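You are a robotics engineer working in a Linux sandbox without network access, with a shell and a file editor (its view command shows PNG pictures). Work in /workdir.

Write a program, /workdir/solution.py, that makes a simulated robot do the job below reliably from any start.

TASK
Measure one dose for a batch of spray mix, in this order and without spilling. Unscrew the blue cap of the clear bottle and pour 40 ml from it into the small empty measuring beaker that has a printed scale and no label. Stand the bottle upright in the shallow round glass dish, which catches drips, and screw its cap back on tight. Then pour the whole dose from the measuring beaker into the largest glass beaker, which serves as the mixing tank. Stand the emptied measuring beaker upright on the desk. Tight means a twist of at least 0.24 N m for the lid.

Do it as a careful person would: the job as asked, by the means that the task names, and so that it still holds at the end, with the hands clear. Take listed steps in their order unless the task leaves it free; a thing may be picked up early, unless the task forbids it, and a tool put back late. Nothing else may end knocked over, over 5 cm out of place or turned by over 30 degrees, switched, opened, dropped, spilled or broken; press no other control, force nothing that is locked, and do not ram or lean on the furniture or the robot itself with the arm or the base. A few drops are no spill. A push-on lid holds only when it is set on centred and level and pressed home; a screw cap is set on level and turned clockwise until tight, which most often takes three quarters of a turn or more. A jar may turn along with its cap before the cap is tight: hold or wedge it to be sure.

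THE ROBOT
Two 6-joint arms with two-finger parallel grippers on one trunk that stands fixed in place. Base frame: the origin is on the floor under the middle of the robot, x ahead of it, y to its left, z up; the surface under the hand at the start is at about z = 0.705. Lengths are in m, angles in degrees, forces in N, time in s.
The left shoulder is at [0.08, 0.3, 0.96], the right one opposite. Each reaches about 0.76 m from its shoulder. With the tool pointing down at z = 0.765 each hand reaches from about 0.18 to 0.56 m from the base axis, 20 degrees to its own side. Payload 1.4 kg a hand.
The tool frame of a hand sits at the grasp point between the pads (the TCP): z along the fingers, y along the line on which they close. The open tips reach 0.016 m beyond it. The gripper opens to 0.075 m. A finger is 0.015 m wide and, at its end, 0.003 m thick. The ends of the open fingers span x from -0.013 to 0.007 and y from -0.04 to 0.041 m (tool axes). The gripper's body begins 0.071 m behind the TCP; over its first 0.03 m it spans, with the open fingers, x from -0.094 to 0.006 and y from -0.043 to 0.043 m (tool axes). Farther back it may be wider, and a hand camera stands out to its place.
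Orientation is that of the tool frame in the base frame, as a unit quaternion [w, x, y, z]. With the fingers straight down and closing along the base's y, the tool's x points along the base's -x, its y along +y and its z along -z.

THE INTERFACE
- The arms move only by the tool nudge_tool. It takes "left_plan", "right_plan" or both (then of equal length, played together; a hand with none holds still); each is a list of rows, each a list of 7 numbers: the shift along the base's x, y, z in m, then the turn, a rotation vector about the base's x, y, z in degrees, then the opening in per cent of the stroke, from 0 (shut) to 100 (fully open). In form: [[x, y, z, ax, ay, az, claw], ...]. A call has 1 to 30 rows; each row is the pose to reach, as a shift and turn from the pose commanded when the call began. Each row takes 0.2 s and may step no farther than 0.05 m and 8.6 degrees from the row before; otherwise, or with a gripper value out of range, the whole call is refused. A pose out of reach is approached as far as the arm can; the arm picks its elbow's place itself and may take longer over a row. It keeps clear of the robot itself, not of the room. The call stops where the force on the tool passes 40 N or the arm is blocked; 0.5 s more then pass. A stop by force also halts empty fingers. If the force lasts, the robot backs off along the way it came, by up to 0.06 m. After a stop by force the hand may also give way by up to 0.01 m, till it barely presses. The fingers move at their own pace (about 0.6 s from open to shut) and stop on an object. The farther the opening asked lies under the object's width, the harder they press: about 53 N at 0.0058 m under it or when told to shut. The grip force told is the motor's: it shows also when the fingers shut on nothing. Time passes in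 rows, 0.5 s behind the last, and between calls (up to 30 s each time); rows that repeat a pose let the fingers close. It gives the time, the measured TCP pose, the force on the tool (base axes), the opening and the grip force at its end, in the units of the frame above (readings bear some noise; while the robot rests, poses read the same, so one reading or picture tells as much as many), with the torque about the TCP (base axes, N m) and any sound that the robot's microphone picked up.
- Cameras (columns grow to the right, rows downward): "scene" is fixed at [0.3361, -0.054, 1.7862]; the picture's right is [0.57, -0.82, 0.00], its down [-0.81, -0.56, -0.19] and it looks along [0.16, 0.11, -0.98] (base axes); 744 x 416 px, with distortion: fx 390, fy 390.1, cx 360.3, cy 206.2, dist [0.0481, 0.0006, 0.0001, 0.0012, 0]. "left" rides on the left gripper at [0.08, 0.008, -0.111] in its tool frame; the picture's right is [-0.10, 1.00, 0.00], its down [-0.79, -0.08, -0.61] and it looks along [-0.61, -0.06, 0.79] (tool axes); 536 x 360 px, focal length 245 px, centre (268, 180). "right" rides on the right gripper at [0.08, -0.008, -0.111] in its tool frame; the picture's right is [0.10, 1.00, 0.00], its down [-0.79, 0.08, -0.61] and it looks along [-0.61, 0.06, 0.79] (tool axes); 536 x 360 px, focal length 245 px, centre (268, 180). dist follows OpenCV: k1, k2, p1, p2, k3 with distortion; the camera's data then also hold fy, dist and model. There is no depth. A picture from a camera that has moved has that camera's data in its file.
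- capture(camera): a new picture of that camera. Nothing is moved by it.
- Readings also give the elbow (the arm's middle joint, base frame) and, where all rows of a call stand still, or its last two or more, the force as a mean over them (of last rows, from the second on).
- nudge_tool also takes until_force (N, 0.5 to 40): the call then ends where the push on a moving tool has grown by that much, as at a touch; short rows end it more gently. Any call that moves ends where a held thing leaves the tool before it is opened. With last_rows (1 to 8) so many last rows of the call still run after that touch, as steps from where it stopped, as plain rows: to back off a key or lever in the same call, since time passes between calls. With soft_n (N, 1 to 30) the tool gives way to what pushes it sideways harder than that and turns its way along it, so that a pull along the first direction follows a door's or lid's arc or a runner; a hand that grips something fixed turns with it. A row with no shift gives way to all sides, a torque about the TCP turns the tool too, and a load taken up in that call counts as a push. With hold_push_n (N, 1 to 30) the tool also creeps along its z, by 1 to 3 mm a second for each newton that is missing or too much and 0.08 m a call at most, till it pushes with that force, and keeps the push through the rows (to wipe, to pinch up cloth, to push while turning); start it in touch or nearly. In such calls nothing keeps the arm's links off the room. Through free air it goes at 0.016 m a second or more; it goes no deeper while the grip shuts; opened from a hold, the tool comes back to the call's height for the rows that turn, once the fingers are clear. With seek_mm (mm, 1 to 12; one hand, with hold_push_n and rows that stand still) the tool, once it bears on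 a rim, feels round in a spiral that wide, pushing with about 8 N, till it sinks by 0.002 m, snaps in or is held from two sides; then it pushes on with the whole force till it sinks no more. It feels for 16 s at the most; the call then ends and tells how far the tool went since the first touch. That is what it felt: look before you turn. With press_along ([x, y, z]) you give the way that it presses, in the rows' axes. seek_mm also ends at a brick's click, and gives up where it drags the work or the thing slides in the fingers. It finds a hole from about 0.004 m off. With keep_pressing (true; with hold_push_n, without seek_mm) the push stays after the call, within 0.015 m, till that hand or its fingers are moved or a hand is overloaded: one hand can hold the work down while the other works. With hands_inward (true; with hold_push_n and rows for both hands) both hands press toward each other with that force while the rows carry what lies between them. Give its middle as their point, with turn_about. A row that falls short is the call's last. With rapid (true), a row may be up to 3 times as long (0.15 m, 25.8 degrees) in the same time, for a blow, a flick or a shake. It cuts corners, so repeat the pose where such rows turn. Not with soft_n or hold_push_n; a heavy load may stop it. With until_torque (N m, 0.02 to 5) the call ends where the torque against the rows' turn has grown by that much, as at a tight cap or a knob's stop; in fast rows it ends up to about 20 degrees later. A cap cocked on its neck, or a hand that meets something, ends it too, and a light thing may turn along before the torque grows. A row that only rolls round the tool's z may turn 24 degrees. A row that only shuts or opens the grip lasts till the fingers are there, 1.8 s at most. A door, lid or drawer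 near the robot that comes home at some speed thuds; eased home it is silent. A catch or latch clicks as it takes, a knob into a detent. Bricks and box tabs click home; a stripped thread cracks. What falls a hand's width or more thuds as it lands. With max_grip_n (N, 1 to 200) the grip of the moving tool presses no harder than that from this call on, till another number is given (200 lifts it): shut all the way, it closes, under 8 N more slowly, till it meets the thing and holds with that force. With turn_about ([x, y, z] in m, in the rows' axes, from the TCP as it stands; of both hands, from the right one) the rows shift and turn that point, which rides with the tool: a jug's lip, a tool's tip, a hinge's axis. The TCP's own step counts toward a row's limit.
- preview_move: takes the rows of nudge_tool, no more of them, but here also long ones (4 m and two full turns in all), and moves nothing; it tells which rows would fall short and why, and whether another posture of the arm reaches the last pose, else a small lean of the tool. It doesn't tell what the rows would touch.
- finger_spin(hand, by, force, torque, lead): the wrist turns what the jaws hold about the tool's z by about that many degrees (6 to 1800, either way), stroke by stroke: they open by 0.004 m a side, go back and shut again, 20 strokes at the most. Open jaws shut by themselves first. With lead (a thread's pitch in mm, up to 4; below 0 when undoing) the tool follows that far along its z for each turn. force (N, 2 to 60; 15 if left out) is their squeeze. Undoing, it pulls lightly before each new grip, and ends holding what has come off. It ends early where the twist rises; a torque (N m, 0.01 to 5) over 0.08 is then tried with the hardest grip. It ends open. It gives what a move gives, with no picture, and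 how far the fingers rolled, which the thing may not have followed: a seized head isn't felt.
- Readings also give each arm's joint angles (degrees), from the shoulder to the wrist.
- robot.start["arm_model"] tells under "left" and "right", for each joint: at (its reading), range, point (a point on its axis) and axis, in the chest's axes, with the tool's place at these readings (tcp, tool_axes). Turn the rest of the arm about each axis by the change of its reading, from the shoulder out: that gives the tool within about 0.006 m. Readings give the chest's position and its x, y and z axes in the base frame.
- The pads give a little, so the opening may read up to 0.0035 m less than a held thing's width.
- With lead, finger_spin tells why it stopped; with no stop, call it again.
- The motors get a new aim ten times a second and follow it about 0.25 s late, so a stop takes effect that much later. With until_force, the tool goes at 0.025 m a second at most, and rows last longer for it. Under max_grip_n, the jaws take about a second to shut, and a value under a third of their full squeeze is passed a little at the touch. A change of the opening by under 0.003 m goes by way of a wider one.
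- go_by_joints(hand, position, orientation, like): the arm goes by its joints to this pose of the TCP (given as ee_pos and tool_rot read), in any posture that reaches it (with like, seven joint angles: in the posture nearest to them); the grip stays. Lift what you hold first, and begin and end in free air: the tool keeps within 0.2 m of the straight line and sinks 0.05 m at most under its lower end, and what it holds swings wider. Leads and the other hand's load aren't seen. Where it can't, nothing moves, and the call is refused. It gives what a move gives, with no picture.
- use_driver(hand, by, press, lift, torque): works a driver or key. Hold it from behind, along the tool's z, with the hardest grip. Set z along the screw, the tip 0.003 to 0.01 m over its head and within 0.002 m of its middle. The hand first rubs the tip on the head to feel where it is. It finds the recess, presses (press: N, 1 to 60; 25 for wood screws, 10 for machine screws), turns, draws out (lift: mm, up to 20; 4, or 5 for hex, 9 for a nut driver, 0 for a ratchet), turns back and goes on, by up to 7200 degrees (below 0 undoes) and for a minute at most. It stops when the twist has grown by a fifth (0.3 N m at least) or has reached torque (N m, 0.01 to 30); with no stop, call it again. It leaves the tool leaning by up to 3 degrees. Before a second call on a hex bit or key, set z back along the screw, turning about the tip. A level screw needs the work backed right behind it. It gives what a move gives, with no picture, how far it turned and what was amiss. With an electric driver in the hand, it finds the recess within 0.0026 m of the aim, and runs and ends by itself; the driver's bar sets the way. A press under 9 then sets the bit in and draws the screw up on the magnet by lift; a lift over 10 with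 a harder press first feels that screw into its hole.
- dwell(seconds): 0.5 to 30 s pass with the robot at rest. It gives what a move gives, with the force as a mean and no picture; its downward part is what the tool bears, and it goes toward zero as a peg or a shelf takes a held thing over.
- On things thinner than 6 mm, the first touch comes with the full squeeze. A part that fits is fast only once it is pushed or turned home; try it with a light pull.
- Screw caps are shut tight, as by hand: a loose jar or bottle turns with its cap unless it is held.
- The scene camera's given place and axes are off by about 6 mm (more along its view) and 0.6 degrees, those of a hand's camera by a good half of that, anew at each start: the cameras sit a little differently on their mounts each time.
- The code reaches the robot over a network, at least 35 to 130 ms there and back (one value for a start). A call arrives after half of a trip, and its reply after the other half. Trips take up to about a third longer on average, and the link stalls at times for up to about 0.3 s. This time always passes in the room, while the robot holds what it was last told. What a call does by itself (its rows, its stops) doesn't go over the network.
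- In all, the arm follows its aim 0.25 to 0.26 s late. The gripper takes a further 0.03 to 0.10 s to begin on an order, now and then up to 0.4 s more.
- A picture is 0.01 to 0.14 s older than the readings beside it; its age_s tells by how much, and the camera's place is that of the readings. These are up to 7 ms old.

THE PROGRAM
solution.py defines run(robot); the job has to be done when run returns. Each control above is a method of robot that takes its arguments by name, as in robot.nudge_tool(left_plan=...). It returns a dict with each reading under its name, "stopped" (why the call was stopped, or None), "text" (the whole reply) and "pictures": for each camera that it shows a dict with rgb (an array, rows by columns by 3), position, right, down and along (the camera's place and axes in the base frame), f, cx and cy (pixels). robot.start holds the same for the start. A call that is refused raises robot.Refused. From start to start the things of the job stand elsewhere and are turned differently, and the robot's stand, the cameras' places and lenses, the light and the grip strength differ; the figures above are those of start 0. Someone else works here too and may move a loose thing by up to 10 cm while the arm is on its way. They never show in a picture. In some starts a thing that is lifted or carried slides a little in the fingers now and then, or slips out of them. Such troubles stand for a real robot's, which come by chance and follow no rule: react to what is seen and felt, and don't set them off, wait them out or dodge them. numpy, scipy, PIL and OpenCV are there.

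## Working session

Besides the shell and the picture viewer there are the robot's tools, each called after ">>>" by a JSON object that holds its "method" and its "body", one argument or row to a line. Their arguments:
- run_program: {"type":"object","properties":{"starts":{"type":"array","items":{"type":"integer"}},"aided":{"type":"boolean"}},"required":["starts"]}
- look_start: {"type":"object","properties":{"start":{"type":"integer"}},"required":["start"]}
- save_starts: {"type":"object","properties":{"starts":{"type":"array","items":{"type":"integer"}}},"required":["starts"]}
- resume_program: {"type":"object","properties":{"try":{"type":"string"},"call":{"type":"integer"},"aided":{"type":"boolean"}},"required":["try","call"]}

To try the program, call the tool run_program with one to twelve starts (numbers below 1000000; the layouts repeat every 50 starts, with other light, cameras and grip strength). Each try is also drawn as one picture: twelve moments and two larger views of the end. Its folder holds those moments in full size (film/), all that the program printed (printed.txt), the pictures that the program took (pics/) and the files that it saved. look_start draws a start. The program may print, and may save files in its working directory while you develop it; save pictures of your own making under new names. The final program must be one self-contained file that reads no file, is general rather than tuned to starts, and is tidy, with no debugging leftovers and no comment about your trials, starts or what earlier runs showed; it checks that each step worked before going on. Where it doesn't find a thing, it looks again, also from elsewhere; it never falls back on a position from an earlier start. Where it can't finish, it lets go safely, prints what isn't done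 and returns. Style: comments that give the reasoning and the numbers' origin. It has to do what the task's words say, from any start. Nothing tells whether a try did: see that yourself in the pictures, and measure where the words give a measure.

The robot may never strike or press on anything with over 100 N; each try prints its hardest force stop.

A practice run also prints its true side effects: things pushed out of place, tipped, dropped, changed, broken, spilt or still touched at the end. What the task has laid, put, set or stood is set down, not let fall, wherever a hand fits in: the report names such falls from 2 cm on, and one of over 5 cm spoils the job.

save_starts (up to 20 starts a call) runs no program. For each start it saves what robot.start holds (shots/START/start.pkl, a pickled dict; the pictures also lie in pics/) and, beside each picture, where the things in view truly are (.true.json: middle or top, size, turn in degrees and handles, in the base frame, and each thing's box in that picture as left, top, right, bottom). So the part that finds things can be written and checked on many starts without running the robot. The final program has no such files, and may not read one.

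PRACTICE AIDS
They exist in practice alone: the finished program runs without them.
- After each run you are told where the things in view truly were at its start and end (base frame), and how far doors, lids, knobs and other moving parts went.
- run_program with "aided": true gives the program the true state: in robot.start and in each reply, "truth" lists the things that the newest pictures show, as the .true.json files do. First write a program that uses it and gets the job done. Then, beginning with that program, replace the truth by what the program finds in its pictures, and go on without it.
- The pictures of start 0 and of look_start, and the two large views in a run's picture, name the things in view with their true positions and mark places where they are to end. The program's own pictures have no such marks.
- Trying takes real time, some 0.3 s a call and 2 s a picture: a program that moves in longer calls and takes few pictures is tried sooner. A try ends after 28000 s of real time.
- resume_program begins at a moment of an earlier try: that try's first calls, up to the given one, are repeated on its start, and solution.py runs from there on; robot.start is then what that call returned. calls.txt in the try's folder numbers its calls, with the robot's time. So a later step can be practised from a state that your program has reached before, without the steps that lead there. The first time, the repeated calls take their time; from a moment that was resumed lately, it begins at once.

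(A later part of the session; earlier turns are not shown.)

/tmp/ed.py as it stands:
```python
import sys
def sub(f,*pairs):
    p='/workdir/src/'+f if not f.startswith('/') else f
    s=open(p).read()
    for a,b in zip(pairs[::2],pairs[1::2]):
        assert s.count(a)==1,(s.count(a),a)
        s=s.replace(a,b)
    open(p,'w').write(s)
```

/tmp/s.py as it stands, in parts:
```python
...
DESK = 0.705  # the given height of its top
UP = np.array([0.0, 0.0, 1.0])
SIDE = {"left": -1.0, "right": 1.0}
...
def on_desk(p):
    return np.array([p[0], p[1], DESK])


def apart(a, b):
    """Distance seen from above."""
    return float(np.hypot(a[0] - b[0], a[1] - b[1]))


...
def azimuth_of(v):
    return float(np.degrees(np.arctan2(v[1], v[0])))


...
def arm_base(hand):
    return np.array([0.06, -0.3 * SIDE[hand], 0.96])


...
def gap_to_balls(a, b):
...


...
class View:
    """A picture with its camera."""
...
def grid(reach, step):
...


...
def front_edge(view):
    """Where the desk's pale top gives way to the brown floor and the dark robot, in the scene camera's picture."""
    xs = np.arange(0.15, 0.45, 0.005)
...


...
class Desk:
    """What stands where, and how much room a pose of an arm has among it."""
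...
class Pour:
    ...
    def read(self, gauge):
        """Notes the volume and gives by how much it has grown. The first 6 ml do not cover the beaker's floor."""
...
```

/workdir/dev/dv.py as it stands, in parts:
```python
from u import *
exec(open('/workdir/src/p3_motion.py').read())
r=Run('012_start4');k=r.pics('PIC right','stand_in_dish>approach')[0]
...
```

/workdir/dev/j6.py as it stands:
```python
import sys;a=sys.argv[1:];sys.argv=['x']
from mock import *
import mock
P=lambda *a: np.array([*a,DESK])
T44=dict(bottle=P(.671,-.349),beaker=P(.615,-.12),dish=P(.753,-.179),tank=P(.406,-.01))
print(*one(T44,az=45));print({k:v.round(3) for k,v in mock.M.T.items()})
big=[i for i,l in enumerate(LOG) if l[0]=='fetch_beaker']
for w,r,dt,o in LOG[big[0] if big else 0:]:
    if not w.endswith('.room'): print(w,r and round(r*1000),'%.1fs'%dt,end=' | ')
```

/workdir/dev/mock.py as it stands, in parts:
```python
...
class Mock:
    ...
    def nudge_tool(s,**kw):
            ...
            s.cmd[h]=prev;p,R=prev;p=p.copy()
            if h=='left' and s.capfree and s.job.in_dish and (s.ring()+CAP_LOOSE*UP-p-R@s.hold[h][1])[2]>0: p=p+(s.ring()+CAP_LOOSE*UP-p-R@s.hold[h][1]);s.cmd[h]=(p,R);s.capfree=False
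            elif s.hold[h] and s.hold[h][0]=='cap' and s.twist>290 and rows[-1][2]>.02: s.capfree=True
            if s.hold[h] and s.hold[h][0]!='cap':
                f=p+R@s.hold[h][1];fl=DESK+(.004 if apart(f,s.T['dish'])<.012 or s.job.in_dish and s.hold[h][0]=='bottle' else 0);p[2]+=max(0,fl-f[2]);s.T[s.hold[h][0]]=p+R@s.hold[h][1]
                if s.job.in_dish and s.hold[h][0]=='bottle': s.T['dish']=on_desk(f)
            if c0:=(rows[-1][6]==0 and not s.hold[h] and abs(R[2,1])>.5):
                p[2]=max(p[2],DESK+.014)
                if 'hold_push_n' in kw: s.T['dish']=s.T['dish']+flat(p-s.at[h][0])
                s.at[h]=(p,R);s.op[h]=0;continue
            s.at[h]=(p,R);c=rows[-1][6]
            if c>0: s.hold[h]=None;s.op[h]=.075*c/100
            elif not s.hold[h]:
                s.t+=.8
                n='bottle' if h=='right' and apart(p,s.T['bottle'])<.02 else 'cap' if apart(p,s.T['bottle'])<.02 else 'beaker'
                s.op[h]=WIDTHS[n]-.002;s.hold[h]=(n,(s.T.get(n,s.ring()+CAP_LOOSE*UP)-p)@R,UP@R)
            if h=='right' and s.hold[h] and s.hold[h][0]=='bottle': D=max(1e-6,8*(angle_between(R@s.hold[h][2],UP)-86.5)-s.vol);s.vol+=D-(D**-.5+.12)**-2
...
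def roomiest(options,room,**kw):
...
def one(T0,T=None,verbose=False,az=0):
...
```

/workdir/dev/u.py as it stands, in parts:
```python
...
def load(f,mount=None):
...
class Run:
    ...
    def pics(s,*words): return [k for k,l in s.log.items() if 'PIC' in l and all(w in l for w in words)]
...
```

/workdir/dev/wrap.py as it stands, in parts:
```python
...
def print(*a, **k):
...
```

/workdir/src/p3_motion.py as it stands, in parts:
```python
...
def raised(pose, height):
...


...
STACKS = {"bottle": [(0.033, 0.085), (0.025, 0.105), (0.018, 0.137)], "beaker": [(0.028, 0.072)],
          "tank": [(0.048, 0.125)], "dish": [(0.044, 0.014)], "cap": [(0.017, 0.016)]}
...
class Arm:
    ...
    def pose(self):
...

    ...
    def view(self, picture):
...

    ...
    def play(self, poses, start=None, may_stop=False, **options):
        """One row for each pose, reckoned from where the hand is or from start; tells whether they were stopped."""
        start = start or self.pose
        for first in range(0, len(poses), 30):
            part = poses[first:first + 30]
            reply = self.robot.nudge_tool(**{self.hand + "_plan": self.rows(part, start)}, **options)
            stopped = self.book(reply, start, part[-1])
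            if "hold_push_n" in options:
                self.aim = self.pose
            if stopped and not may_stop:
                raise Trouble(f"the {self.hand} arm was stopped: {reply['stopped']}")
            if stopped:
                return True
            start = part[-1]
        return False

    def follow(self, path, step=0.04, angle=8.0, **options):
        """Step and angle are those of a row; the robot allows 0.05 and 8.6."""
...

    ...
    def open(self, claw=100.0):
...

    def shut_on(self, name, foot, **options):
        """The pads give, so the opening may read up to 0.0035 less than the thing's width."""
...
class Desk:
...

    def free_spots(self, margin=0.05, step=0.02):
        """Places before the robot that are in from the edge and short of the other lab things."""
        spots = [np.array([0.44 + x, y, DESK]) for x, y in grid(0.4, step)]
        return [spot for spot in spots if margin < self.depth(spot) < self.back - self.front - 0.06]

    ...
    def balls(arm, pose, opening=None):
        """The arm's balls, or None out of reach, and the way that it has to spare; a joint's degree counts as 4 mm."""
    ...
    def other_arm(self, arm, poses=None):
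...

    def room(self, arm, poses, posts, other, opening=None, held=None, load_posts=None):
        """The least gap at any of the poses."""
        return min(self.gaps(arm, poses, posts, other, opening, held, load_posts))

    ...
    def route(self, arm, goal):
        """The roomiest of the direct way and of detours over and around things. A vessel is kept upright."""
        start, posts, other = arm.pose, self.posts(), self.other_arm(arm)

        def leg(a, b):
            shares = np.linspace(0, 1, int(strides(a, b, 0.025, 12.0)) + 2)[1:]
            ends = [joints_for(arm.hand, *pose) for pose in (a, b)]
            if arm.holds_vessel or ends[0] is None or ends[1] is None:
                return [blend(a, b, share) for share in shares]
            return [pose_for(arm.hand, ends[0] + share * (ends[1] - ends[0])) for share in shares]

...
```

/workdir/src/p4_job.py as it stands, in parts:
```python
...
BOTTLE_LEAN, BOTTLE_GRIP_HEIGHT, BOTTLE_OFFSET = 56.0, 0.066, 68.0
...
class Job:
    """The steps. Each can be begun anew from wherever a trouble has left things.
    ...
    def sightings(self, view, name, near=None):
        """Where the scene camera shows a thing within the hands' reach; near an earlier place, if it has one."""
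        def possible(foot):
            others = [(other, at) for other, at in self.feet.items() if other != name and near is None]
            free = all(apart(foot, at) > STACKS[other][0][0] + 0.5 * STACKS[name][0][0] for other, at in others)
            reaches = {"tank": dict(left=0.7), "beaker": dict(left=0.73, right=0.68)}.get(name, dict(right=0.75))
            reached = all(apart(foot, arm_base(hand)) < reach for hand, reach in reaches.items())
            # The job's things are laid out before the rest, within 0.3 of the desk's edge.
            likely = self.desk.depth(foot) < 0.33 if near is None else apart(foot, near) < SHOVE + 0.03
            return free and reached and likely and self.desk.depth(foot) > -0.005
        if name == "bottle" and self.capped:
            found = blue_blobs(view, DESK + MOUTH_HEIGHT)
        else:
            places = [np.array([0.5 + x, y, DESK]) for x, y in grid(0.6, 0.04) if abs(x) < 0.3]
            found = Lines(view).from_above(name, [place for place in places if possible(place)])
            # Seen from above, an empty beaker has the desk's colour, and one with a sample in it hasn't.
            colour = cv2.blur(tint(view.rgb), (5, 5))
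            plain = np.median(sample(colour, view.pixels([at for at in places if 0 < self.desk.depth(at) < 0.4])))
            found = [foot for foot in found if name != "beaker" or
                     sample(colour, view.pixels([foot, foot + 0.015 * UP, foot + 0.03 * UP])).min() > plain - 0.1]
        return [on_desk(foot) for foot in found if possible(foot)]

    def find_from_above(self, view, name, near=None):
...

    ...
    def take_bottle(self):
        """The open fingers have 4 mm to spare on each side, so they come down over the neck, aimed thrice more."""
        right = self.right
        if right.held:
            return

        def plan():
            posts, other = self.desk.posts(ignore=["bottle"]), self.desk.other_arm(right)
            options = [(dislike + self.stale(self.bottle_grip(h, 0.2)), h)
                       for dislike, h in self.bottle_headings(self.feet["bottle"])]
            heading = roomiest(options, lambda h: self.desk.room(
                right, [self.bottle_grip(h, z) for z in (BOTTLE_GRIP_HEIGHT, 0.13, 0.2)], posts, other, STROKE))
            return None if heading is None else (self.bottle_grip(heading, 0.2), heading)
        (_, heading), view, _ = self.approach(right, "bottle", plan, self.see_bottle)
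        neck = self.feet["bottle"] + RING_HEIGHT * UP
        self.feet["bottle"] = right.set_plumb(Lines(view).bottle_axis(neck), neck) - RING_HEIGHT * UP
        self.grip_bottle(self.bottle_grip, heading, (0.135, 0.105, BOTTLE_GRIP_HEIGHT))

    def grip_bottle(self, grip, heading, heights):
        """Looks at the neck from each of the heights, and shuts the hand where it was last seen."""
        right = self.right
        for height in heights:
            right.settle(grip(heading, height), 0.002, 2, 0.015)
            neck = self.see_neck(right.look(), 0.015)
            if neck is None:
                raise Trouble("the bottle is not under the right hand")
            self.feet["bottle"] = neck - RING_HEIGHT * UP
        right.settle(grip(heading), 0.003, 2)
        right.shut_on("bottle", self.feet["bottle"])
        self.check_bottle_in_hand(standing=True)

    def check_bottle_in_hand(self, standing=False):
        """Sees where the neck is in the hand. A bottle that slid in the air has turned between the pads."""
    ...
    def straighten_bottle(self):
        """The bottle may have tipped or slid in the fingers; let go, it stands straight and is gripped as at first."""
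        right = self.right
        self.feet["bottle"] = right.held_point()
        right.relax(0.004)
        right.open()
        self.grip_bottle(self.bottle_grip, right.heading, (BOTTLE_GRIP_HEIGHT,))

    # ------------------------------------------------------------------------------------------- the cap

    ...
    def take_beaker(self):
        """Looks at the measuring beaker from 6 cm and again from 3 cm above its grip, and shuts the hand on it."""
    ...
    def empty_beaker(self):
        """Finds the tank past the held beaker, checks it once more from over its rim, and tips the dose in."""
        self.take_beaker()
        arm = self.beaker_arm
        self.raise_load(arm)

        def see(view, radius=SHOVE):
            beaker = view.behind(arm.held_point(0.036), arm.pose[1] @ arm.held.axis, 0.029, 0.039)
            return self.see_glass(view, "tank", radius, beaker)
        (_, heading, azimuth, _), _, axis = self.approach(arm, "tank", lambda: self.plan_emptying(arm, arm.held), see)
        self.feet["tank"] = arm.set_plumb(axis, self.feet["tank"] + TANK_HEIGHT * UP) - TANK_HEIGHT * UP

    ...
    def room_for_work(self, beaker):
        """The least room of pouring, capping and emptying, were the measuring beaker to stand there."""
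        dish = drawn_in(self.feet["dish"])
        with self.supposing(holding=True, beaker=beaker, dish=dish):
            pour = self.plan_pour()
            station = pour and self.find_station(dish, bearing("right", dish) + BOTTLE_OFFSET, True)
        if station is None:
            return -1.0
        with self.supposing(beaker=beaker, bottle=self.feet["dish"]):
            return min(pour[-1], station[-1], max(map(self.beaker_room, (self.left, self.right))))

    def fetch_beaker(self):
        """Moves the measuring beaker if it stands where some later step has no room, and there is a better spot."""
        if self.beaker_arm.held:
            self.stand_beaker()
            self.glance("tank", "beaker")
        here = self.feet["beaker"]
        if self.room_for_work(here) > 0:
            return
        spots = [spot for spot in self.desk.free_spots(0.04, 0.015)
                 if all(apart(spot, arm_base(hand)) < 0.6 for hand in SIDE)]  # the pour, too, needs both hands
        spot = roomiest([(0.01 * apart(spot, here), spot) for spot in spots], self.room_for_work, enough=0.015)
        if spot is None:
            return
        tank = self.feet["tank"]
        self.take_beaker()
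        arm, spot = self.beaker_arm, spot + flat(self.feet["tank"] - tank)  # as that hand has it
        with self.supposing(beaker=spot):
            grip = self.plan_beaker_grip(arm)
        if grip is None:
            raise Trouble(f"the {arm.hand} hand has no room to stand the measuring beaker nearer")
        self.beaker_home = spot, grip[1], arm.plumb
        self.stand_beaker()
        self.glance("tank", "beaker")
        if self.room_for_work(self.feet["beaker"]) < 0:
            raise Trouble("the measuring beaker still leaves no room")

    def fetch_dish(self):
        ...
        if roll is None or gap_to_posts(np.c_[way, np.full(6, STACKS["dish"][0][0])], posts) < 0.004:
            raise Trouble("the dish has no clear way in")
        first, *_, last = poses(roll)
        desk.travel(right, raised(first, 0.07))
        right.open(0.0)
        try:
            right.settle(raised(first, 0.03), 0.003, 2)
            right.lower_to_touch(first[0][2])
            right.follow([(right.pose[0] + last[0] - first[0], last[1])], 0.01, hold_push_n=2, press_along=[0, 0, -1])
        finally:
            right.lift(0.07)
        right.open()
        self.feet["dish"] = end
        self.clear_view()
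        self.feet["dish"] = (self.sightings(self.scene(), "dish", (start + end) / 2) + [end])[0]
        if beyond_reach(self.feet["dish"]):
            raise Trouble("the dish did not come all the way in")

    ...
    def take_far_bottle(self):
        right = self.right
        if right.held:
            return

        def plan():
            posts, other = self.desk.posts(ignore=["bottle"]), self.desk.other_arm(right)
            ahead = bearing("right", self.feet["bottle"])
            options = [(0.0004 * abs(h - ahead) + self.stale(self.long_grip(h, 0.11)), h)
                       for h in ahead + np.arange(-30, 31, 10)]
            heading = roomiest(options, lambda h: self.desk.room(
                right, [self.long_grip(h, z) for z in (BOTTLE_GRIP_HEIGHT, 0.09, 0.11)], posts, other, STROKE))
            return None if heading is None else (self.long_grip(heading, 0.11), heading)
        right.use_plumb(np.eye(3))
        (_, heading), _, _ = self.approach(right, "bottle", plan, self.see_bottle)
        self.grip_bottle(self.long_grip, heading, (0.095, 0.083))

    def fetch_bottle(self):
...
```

View /workdir/pics/z.png

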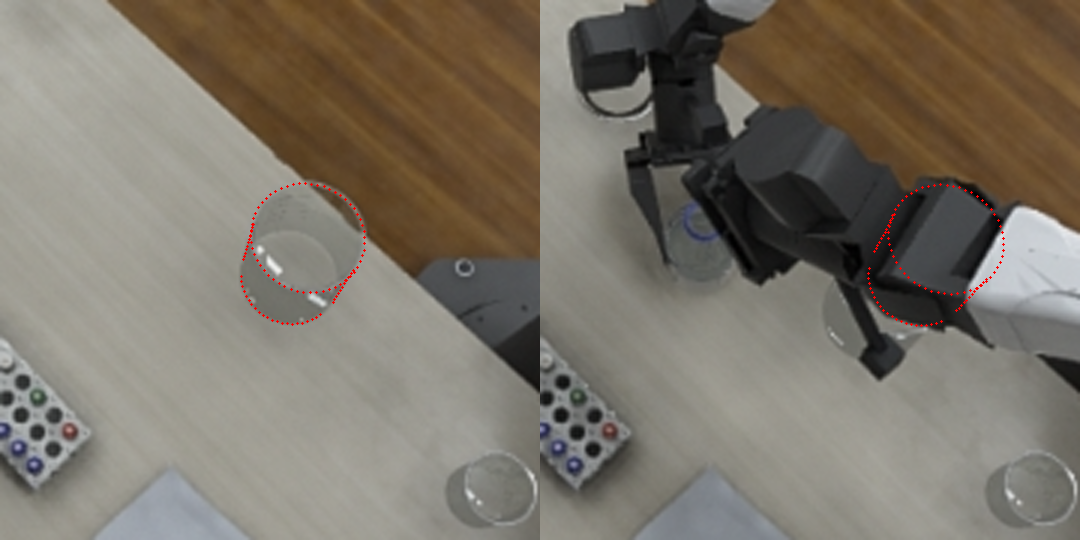

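View /workdir/pics/z2.png

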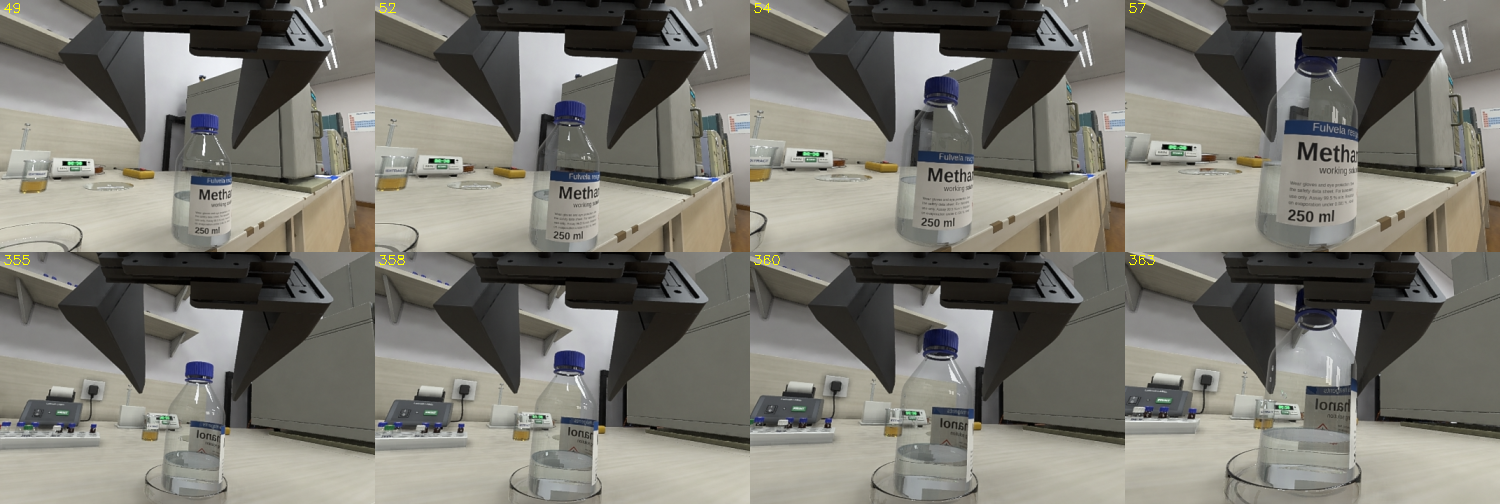

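```bash
cd /workdir; cat > /tmp/e4.py <<'E'
from ed import sub
sub('p3_motion.py','''            if "hold_push_n" in options:
                self.aim = self.pose
''','',
'''    def room(self, arm, poses,''','''    def hides(self, camera, point):
        """Whether an arm, as it stands now, is between a camera and what lies within 2 cm of a point."""
        sight = np.c_[np.linspace(point, camera, 50), np.full(50, 0.02)]
        return any(gap_to_balls(sight, self.balls(arm, arm.pose)[0]) < 0 for arm in self.arms.values())

    def room(self, arm, poses,'''.replace("self.balls(arm, arm.pose)[0]","self.other_arm(arm)"))
sub('p4_job.py',
'''        return [on_desk(foot) for foot in found if possible(foot)]
''','''        # The dark arms are full of lines, which may pass for glass.
        return [on_desk(foot) for foot in found
                if possible(foot) and not self.desk.hides(view.position, on_desk(foot) + STACKS[name][-1][1] * UP)]
''',
'''        right.shut_on("bottle", self.feet["bottle"])
        self.check_bottle_in_hand(standing=True)
''','''        right.shut_on("bottle", self.feet["bottle"])
''',
'''(0.135, 0.105, BOTTLE_GRIP_HEIGHT))
''','''(0.135, 0.105, BOTTLE_GRIP_HEIGHT))
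        self.check_bottle_in_hand(standing=True)
''',
'''right.heading, (BOTTLE_GRIP_HEIGHT,))
''','''right.heading, (BOTTLE_GRIP_HEIGHT,))
        self.check_bottle_in_hand(standing=True)
''',
'''            right.follow([(right.pose[0] + last[0] - first[0], last[1])], 0.01, hold_push_n=2, press_along=[0, 0, -1])
''','''            # 12 mm more keep the tips down with a few N, even as the arm sags less nearer in.
            p, R = raised(right.pose, -0.012)
            right.follow([(p, R), (p + last[0] - first[0], R)], 0.008)
''',
'''        self.grip_bottle(self.long_grip, heading, (0.095, 0.083))
''','''        self.grip_bottle(self.long_grip, heading, (0.095, 0.083))  # any nearer, the gripper hides the cap
''',
'''        """The least room of pouring, capping and emptying, were the measuring beaker to stand there."""
''','''        """The least room of pouring, emptying and capping, were the measuring beaker to stand there.

        The hands are always close to each other at the cap, so that room is counted generously.
        """
''',
'''min(pour[-1], station[-1], max(map(self.beaker_room, (self.left, self.right))))''','''min(pour[-1], station[-1] + 0.012, max(map(self.beaker_room, (self.left, self.right))))''',
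'''        spots = [spot for spot in self.desk.free_spots(0.04, 0.015)
                 if all(apart(spot, arm_base(hand)) < 0.6 for hand in SIDE)]  # the pour, too, needs both hands
        spot = roomiest([(0.01 * apart(spot, here), spot) for spot in spots], self.room_for_work, enough=0.015)
''','''        tank = self.feet["tank"]
        options = [(0.01 * apart(spot, here) + 0.15 * max(0.0, 0.17 - apart(spot, tank)), spot)
                   for spot in self.desk.free_spots() if all(apart(spot, arm_base(hand)) < 0.6 for hand in SIDE)]
        spot = roomiest(options, self.room_for_work, enough=0.02)
''',
'''        tank = self.feet["tank"]
        self.take_beaker()
''','''        self.take_beaker()
''')
sub('p3_motion.py','def free_spots(self, margin=0.05, step=0.02):','def free_spots(self):','grid(0.4, step)','grid(0.4, 0.02)','if margin < self.depth','if 0.05 < self.depth')
sub('/workdir/dev/mock.py',"if 'hold_push_n' in kw:","if len(rows)>12 and p[2]<DESK+.02:")
E
PYTHONPATH=/tmp python /tmp/e4.py; cd dev; time python j6.py | cut -c1-1500 &
cat > j8.py <<'E'
from u import *
import os,json
for _f in ('p3_motion','p3b_dose','p4_job'): exec(compile(open('/workdir/src/%s.py'%_f).read(),_f,'exec'))
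class R0:
    def __init__(s,st): s.start=st
for d in sorted(glob.glob('/workdir/runs/02[2-8]_*/rec.pkl')):
    n=d.split('/')[-2];r=Run(n);ks=r.pics('pour_dose>glance')
    if not ks: continue
    j=Job(R0(r.start))
    for c in r.calls[1:5]: j.readings.update(c[2])
    v=r.view(4);j.desk.axes,j.desk.front=front_edge(v)
    try:
        for k in ('bottle','dish','tank','beaker'): j.find_from_above(v,k)
    except Trouble as e: print(n,e);continue
    for c in r.calls[5:ks[0]]: j.readings.update(c[2])
    v=r.view(ks[0]);t=j.feet['tank'];new=j.sightings(v,'tank',t);hid=j.desk.hides(v.position,t+.125*UP)
    j.desk.hides=lambda *a:False;old=j.sightings(v,'tank',t)
    f=lambda o: '-' if not o else '%.0f'%(1000*apart(o[0],t))
    print(n,'hidden' if hid else 'clear','old',f(old),'new',f(new),flush=True)
E
time python j8.py; wait
```

```text
024_start52 clear old 0 new 0
024_start81 clear old 0 new 0
025_start131 clear old 3 new 3
025_start216 the tank is not to be seen
025_start271 clear old 0 new 0
025_start45 clear old 0 new 0
025_start46 clear old 2 new 2
025_start47 clear old 0 new 0
025_start48 clear old 0 new 0
025_start49 clear old 0 new 0
025_start73 clear old 0 new 0
025_start77 hidden old - new -
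025_start79 clear old 0 new 0
028_start94 hidden old 77 new -
39.9 ml.   dv0.33 t402 c266 p78 cpu38 spare8 W(0.52,-0.02) drag0.28 plan_pour:4 find_station:8 plan_beaker_grip:6 plan_emptying:18 fetch_beaker:15 route:8 fetch_dish:11
{'bottle': array([ 0.753, -0.179,  0.709]), 'beaker': array([0.26 , 0.2  , 0.705]), 'dish': array([ 0.753, -0.179,  0.705]), 'tank': array([ 0.406, -0.01 ,  0.705])}
fetch_beaker 15 34.3s | plan_beaker_grip 6 0.0s | plan_emptying 18 0.1s | plan_emptying 73 0.0s | plan_beaker_grip 35 0.0s | plan_emptying 18 0.1s | plan_emptying 73 0.0s | plan_beaker_grip 35 0.0s | plan_emptying 18 0.1s | plan_emptying 73 0.0s | choose_beaker_arm 23 0.2s | plan_beaker_grip 35 0.0s | route 37 0.0s | plan_beaker_grip 35 0.0s | route 34 0.2s | withdraw 41 0.0s | withdraw 42 0.0s | route 37 0.0s | plan_pour 15 0.1s | find_station 9 0.4s | plan_beaker_grip 35 0.0s | plan_emptying 18 0.1s | plan_emptying 61 0.0s | plan_beaker_grip 35 0.0s | plan_emptying 18 0.1s | plan_emptying 62 0.0s | fetch_dish 11 0.0s | route 28 0.2s | route 33 0.0s | take_far_bottle.plan 32 0.0s | route 35 0.0s | set_aside 32 0.0s | route 35 0.0s | withdraw 57 0.0s | withdraw 55 0.0s | take_bottle.plan 36 0.0s | route 34 0.0s | find_station 9 0.4s | route 25 0.0s | route 33 0.0s | plan_pour 15 0.1s | route 30 0.0s | route 8 0.2s | stand_in_dish.plan 32 0.0s | stand_in_dish.plan 92 0.0s | route 12 0.2s | route 30 0.0s | find_station 8 0.5s | route 30 0.0s | withdraw 32 0.0s | withdraw 36 0.0s | route 42 0.0s | withdraw 35 0.0s | withdraw 32 0.0s | route 36 0.0s | take_far_bottle.plan 36 0.0s | route 27 0.0s | withdraw 28 0.0s | withdraw 36 0.0s | route 39 0.0s | plan_beaker_grip 35 0.0s | plan_emptying 18 0.1s | plan_emptying 61 0.0s | plan_beaker_grip 35 0.0s | plan_emptying 18 0.1s | plan_emptying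 61 0.0s | choose_beaker_arm 23 0.2s | plan_beaker_grip 35 0.0s | route 28 0.1s | plan_emptyin
real	0m11.119s
user	0m7.821s
sys	0m1.471s

real	0m38.849s
user	0m38.678s
sys	0m0.052s
```

```bash
cd /workdir; cat > /tmp/e5.py <<'E'
from ed import sub
sub('p3_motion.py','''        """Whether an arm, as it stands now, is between a camera and what lies within 2 cm of a point."""
        sight = np.c_[np.linspace(point, camera, 50), np.full(50, 0.02)]
''','''        """Whether an arm, as it stands now, is between a camera and a point."""
        sight = np.c_[np.linspace(point, camera, 60), np.zeros(60)]
''')
sub('p4_job.py',
'''        # The dark arms are full of lines, which may pass for glass.
        return [on_desk(foot) for foot in found
                if possible(foot) and not self.desk.hides(view.position, on_desk(foot) + STACKS[name][-1][1] * UP)]
''','''            # The arms are full of lines, which may pass for glass.
            found = [foot for foot in found if not self.desk.hides(view.position, foot + STACKS[name][-1][1] * UP)]
        return [on_desk(foot) for foot in found if possible(foot)]
''')
E
PYTHONPATH=/tmp python /tmp/e5.py; cd dev; python j8.py | tail -3; cat mkscenes.py | head -30; grep -h "truly, at the start" -r ../runs/*/printed.txt 2>/dev/null | wc -l; python - <<'E'
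import pickle,re
S=pickle.load(open('scenes.pk','rb'));print(sorted({int(re.findall(r'\d+',n)[-1])%50 for n,_,_ in S}))
E
ls ../runs/026_start32 ../runs/026_start32/pics | head -20
```

```text
025_start77 clear old - new -
025_start79 clear old 0 new 0
028_start94 hidden old 77 new -
from u import *
import os,json
S=[s for s in pickle.load(open('scenes.pk','rb')) if s[0][0]=='s' and len(s[0])<4 or s[0][:3] in('009','010')]
seen={int(s[0].split('start')[1]) for s in S if s[0][0]=='0'}
for n in sorted(os.listdir('../shots'),key=int):
    if int(n)<50: continue
    d=pickle.load(open('../shots/%s/start.pkl'%n,'rb')); th=json.load(open('../shots/%s/pics/000_scene.true.json'%n))['things']
    T={k:np.array(t['centre']) for k in N for t in th if t['name']==N[k]}
    S.append(('s'+n,d['pictures']['scene'],T))
for name in sorted(os.listdir('../runs')):
    if name[:3]<'011' or not os.path.exists('../runs/%s/rec.pkl'%name): continue
    n=int(name.split('start')[1])
    if n in seen: continue
    r=Run(name); ks=r.pics('survey','scene')
    if not ks or r.true(ks[0],'bottle') is None: continue
    seen.add(n)
    S.append((name,r.calls[ks[0]][2]['pictures']['scene'],{k:r.true(ks[0],k) for k in N}))
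pickle.dump(S,open('scenes.pk','wb')); print(len(S),[ (s[0],[k for k in N if s[2].get(k) is None]) for s in S if any(s[2].get(k) is None for k in N)])
ims=[]
for name,pic,T in S:
    if T.get('dish') is None: continue
    ims.append(tag(crop(View(pic),T['dish'],26,2)[::-1,::-1],name.replace('_start','/')))
sheet(ims,13)
0
[0, 1, 2, 3, 4, 5, 6, 7, 8, 9, 10, 11, 12, 13, 14, 15, 16, 17, 18, 19, 44]
../runs/026_start32:
calls.txt
film
film.png
pics
printed.txt
solution.py

../runs/026_start32/pics:
000_left.json
000_left.png
000_right.json
000_right.png
000_scene.json
000_scene.png
002_left.json
002_left.png
003_right.json
003_right.png
004_scene.json
```

```bash
cd /workdir/dev; cat ../runs/026_start32/pics/004_scene.json | head -c 600; echo; cat > j9.py <<'E'
import sys,pickle,time,glob,json,re
for _f in ('p1_geometry','p2_vision','p3_motion','p3b_dose','p4_job'): exec(compile(open('/workdir/src/%s.py'%_f).read(),_f,'exec'))
out={}
for f in sorted(glob.glob('/workdir/runs/0[12]*/pics/004_scene.json')):
    n=f.split('/')[3]
    if n<'016': continue
    pic=json.load(open(f));pic=pic.get('camera',pic) if isinstance(pic.get('camera'),dict) else pic
    pic['rgb']=cv2.imread(f[:-4]+'png')[...,::-1]
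    j=Job.__new__(Job);j.capped=True;j.feet={};v=View(pic);j.desk=Desk({});j.desk.axes,j.desk.front=front_edge(v)
    try:
        for k in ('bottle','dish','tank','beaker'): j.find_from_above(v,k)
    except Trouble as e: print(n,e);continue
    out[int(n.split('start')[1])]=(dict(j.feet),round(azimuth_of(j.desk.axes[0])),j.desk.front)
pickle.dump(out,open('seen.pk','wb'));print(sorted(out),sorted(set(range(50))-{s%50 for s in out}))
print([(s,round(apart(o[0]['dish'],arm_base('right')),3)) for s,o in out.items() if apart(o[0]['dish'],arm_base('right'))>.54])
E
time python j9.py
```

```text
{"position": [0.3519, 0.4124, 1.7532], "right": [-0.9704, -0.2417, 0.0], "down": [-0.2222, 0.8924, -0.3928], "along": [0.0949, -0.3811, -0.9196], "f": 424.0, "cx": 360.3, "cy": 206.2, "fy": 424.2, "dist": [0.0481, 0.0006, 0.0001, 0.0012, 0], "model": "radial", "age_s": 0.044}
020_start156 the beaker is not to be seen
025_start216 the tank is not to be seen
[1, 8, 14, 17, 20, 21, 22, 23, 24, 25, 26, 27, 28, 29, 30, 31, 32, 33, 34, 35, 36, 37, 38, 39, 40, 41, 42, 43, 44, 45, 46, 47, 48, 49, 52, 73, 77, 79, 81, 94, 102, 103, 104, 105, 106, 109, 110, 111, 112, 116, 118, 119, 131, 151, 153, 157, 158, 159, 162, 163, 166, 167, 271] [0, 15]
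[(109, 0.574), (159, 0.565), (44, 0.709), (94, 0.716)]
real	0m35.445s
user	0m31.543s
sys	0m3.819s
```

```bash
cd /workdir/dev; cat > k1.py <<'E'
import sys;a=sys.argv[1:];sys.argv=['x']
from mock import *
import mock
S=pickle.load(open('seen.pk','rb'));by={}
for s,o in S.items(): by[s%50 if s%50!=44 else s]=(s,o)
for k in sorted(by)[int(a[0])::2]:
    s,(T,az,fr)=by[k];txt,info=one(T,az=az)
    r=[round(1000*l[1]) for l in LOG if l[0]=='route' and l[1] is not None and l[1]<.015]
    print(s,txt,re.sub(r'c\d+ p\d+ ','',info),r or '','FETCH' if any('fetch' in l[0] or 'far' in l[0] for l in LOG) else '',flush=True)
E
sed -i '1s/import sys;/import sys,re;/' k1.py; export OMP_NUM_THREADS=1; (python k1.py 0 > a.txt & python k1.py 1 > b.txt; wait); cat a.txt b.txt | cut -c1-190
```

```text
151 39.9 ml.   dv0.17 t297 cpu5 spare15 W(0.32,-0.20) drag0.21 find_station:19 plan_emptying:18  
153 39.9 ml.   dv0.17 t300 cpu5 spare8 W(0.36,-0.14) drag0.27 find_station:19 plan_emptying:18  
105 39.9 ml.   dv0.17 t295 cpu4 spare4 W(0.42,-0.12) drag0.22 plan_pour:17 find_station:18 plan_emptying:18 take_bottle.plan:19  
157 39.9 ml.   dv0.17 t293 cpu4 spare7 W(0.38,-0.15) drag0.17 plan_emptying:18  
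159 39.9 ml.   dv0.17 t290 cpu4 spare5 W(0.40,-0.16) drag0.20 plan_pour:16 find_station:18 plan_beaker_grip:17 plan_emptying:16 withdraw:17 choose_beaker_arm:17  
111 39.9 ml.   dv0.17 t299 cpu3 spare10 W(0.36,-0.16) drag0.20 find_station:18 plan_emptying:18  
163 39.9 ml.   dv0.17 t287 cpu4 spare8 W(0.40,-0.14) drag0.12 find_station:19 plan_emptying:18  
166 39.9 ml.   dv0.17 t293 cpu5 spare3 W(0.40,-0.05) drag0.21 plan_pour:11 find_station:18 plan_emptying:11 choose_beaker_arm:16  
118 39.9 ml.   dv0.17 t301 cpu4 spare18 W(0.36,-0.16) drag0.30 find_station:18 plan_emptying:7  
20 39.9 ml.   dv0.17 t289 cpu5 spare2 W(0.44,-0.10) drag0.08 plan_pour:9 plan_emptying:18  
22 39.9 ml.   dv0.17 t288 cpu4 spare14 W(0.36,-0.14) drag0.11 plan_pour:19 find_station:17 plan_emptying:10  
24 39.9 ml.   dv0.17 t290 cpu7 spare7 W(0.34,-0.10) drag0.20 find_station:19 plan_emptying:18  
26 39.9 ml.   dv0.17 t294 cpu5 spare5 W(0.40,-0.14) drag0.18 find_station:19 plan_emptying:18  
28 39.9 ml.   dv0.14 t289 cpu6 spare14 W(0.30,-0.19) drag0.19 plan_emptying:18  
30 39.9 ml.   dv0.17 t287 cpu4 spare15 W(0.36,-0.16) drag0.20 find_station:18 plan_emptying:18  
32 39.9 ml.   dv0.17 t291 cpu7 spare5 W(0.38,-0.12) drag0.16 plan_pour:16 find_station:18 plan_emptying:7  
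34 39.9 ml.   dv0.17 t289 cpu8 spare6 W(0.36,-0.19) drag0.12 plan_pour:16 find_station:19 plan_emptying:5  
36 39.9 ml.   dv0.17 t292 cpu4 spare13 W(0.40,-0.14) drag0.25 find_station:19 plan_emptying:7  
38 39.9 ml.   dv0.17 t286 cpu4 spare8 W(0.40,-0.14) drag0.12 find_station:19 plan_emptying:18  
40 39.9 ml.   dv0.17 t300 cpu6 spare15 W(0.32,-0.20) drag0.20 find_station:19 plan_emptying:7 take_bottle.plan:18  
42 39.9 ml.   dv0.17 t296 cpu5 spare17 W(0.35,-0.13) drag0.23 plan_emptying:18  
44 While trying to pour 40 ml into the measuring beaker: the right hand has no clear way While trying to pour 40 ml into the measuring beaker: the right hand has no clear way While trying to
46 39.9 ml.   dv0.17 t291 cpu4 spare4 W(0.42,-0.10) drag0.19 plan_pour:17 find_station:20 plan_emptying:18 take_bottle.plan:18  
48 39.9 ml.   dv0.17 t296 cpu4 spare4 W(0.42,-0.12) drag0.23 plan_pour:17 find_station:18 plan_emptying:18  
94 39.9 ml.   dv0.34 t405 cpu38 spare5 W(0.52,-0.02) drag0.28 plan_pour:4 find_station:10 plan_beaker_grip:8 plan_emptying:18 fetch_beaker:13 route:11 fetch_dish:7 [11, 15] FETCH
52 39.9 ml.   dv0.17 t283 cpu4 spare8 W(0.40,-0.14) drag0.14 find_station:19 plan_beaker_grip:13 plan_emptying:14 choose_beaker_arm:13  
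104 39.9 ml.   dv0.17 t289 cpu5 spare13 W(0.40,-0.14) drag0.19 find_station:19 plan_emptying:18 take_bottle.plan:18  
106 39.9 ml.   dv0.17 t298 cpu5 spare18 W(0.38,-0.14) drag0.24 plan_emptying:18  
158 39.9 ml.   dv0.17 t293 cpu9 spare7 W(0.40,-0.14) drag0.18 find_station:19 plan_emptying:18  
110 39.9 ml.   dv0.17 t291 cpu4 spare11 W(0.40,-0.14) drag0.17 find_station:19 plan_emptying:18  
162 39.9 ml.   dv0.17 t292 cpu4 spare5 W(0.40,-0.14) drag0.15 plan_pour:18 find_station:19 plan_emptying:18  
14 39.9 ml.   dv0.17 t288 cpu4 spare19 W(0.32,-0.10) drag0.10 find_station:14 plan_emptying:7  
167 39.9 ml.   dv0.17 t284 cpu5 spare7 W(0.44,-0.10) drag0.06 plan_emptying:18  
119 39.9 ml.   dv0.17 t296 cpu6 spare14 W(0.40,-0.14) drag0.25 find_station:19 plan_emptying:18  
271 39.9 ml.   dv0.17 t289 cpu4 spare9 W(0.38,-0.12) drag0.14 find_station:18 plan_emptying:7  
73 39.9 ml.   dv0.17 t288 cpu5 spare3 W(0.40,-0.14) drag0.19 plan_pour:10 find_station:19 plan_emptying:18  
25 39.9 ml.   dv0.17 t293 cpu5 spare18 W(0.40,-0.14) drag0.18 find_station:19 plan_emptying:18  
77 39.9 ml.   dv0.17 t292 cpu6 spare8 W(0.40,-0.12) drag0.13 plan_beaker_grip:17 plan_emptying:14 choose_beaker_arm:17  
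79 39.9 ml.   dv0.17 t283 cpu4 spare9 W(0.40,-0.12) drag0.10 plan_emptying:18 route:20  
131 39.9 ml.   dv0.17 RIGHT t297 cpu6 spare7 W(0.40,-0.14) drag0.17 plan_pour:12 find_station:19 plan_emptying:7 route:19 choose_beaker_arm:12  
33 39.9 ml.   dv0.17 t294 cpu5 spare18 W(0.40,-0.14) drag0.18 find_station:19 plan_emptying:18  
35 39.9 ml.   dv0.17 t292 cpu5 spare6 W(0.40,-0.14) drag0.20 plan_pour:17 find_station:19 plan_emptying:7  
37 39.9 ml.   dv0.17 t287 cpu4 spare6 W(0.41,-0.10) drag0.15 find_station:17 plan_emptying:18  
39 39.9 ml.   dv0.17 t293 cpu6 spare7 W(0.37,-0.07) drag0.19 plan_emptying:18  
41 39.9 ml.   dv0.17 t286 cpu3 spare17 W(0.40,-0.14) drag0.14 find_station:19 plan_emptying:7 route:20  
43 39.9 ml.   dv0.17 t290 cpu4 spare5 W(0.42,-0.12) drag0.20 plan_pour:20 find_station:18 plan_emptying:18  
45 39.9 ml.   dv0.17 t286 cpu7 spare11 W(0.43,-0.11) drag0.00 plan_emptying:5  
47 39.9 ml.   dv0.17 t285 cpu5 spare16 W(0.40,-0.16) drag0.13 plan_pour:19 find_station:18 plan_emptying:15  
49 39.9 ml.   dv0.17 t292 cpu6 spare5 W(0.38,-0.14) drag0.16 plan_emptying:18  
```

```bash
cd /workdir; ls; wc -l src/*.py dev/clean_026.py solution.py; ls dev
```

```text
dev
pics
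runs
shots
solution.py
src
src_bak10
src_bak11
src_bak12
src_bak12b
src_bak7
src_bak8
src_bak9
src_ctx4
start0
tab.py
   186 src/p1_geometry.py
   557 src/p2_vision.py
   333 src/p3_motion.py
   102 src/p3b_dose.py
  1092 src/p4_job.py
  2087 dev/clean_026.py
  2358 solution.py
  6715 total
a.txt
a1.py
a2.py
a3.py
a4.pk
a4.py
a5.pk
a5.py
a6.pk
a6.py
a7.py
a8.py
a9.py
b.txt
b1.py
b2.py
b3.py
b4.py
b5.py
b6.py
base.py
c2.py
c3.py
c4.py
c5.py
c6.py
c7.py
c8.py
clean_026.py
coll.py
d1.py
d2.py
d3.py
d4.pk
d4.py
d5.py
d6.py
dr.py
ds.py
ds2.py
dv.py
e1.py
e10.py
e11.py
e12.py
e13.py
e2.py
e3.py
e4.py
e5.py
e6.py
e7.py
e8.py
e9.py
f1.py
f2.py
f3.py
f4.py
f5.py
f6.py
f7.py
f8.py
f9.py
g1.py
g2.py
g3.py
gp.py
h1.py
h2.py
h3.py
h4.py
h5.py
h6.py
hb.py
hb2.py
i1.py
i2.py
i3.py
j1.py
j2.py
j3.py
j4.py
j5.py
j6.py
j7.py
j8.py
j9.py
k1.py
kin.py
lay.pk
lg.sh
m1.py
m2.py
m3.py
m4.py
m_a.txt
m_b.txt
mk.sh
mkscenes.py
mock.py
mont.py
o1.txt
o2.txt
q1.py
q2.py
q3.pk
q3.py
q4.py
q5.py
q6.py
q7.pk
q7.py
r1.py
rec.py
replay.txt
rp.py
s1.py
s2.pk
s2.py
s3.py
s4.py
s5.py
s6.py
s7.py
sc.py
sc2.py
scenes.pk
seen.pk
slip.py
st.py
st2.py
synth.py
t1.py
t10.py
t11.py
t12.py
t13.py
t14.py
t15.py
t16.py
t17.py
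t18.py
t19.py
t2.py
t20.py
t21.py
t22.py
t23.py
t24.py
t25.py
t26.py
t27.py
t28.py
t29.py
t3.py
t30.py
t4.py
t5.py
t6.py
t7.py
t8.py
t9.py
tk.py
u.py
u1.py
u2.py
v1.py
v10.py
v11.py
v12.py
v13.py
v2.py
v3.py
v4.py
v5.py
v6.py
v7.py
v8.py
v9.py
vis0.py
vis1.py
vis2.py
vis3.py
vis4.py
wrap.py
xlib.py
```

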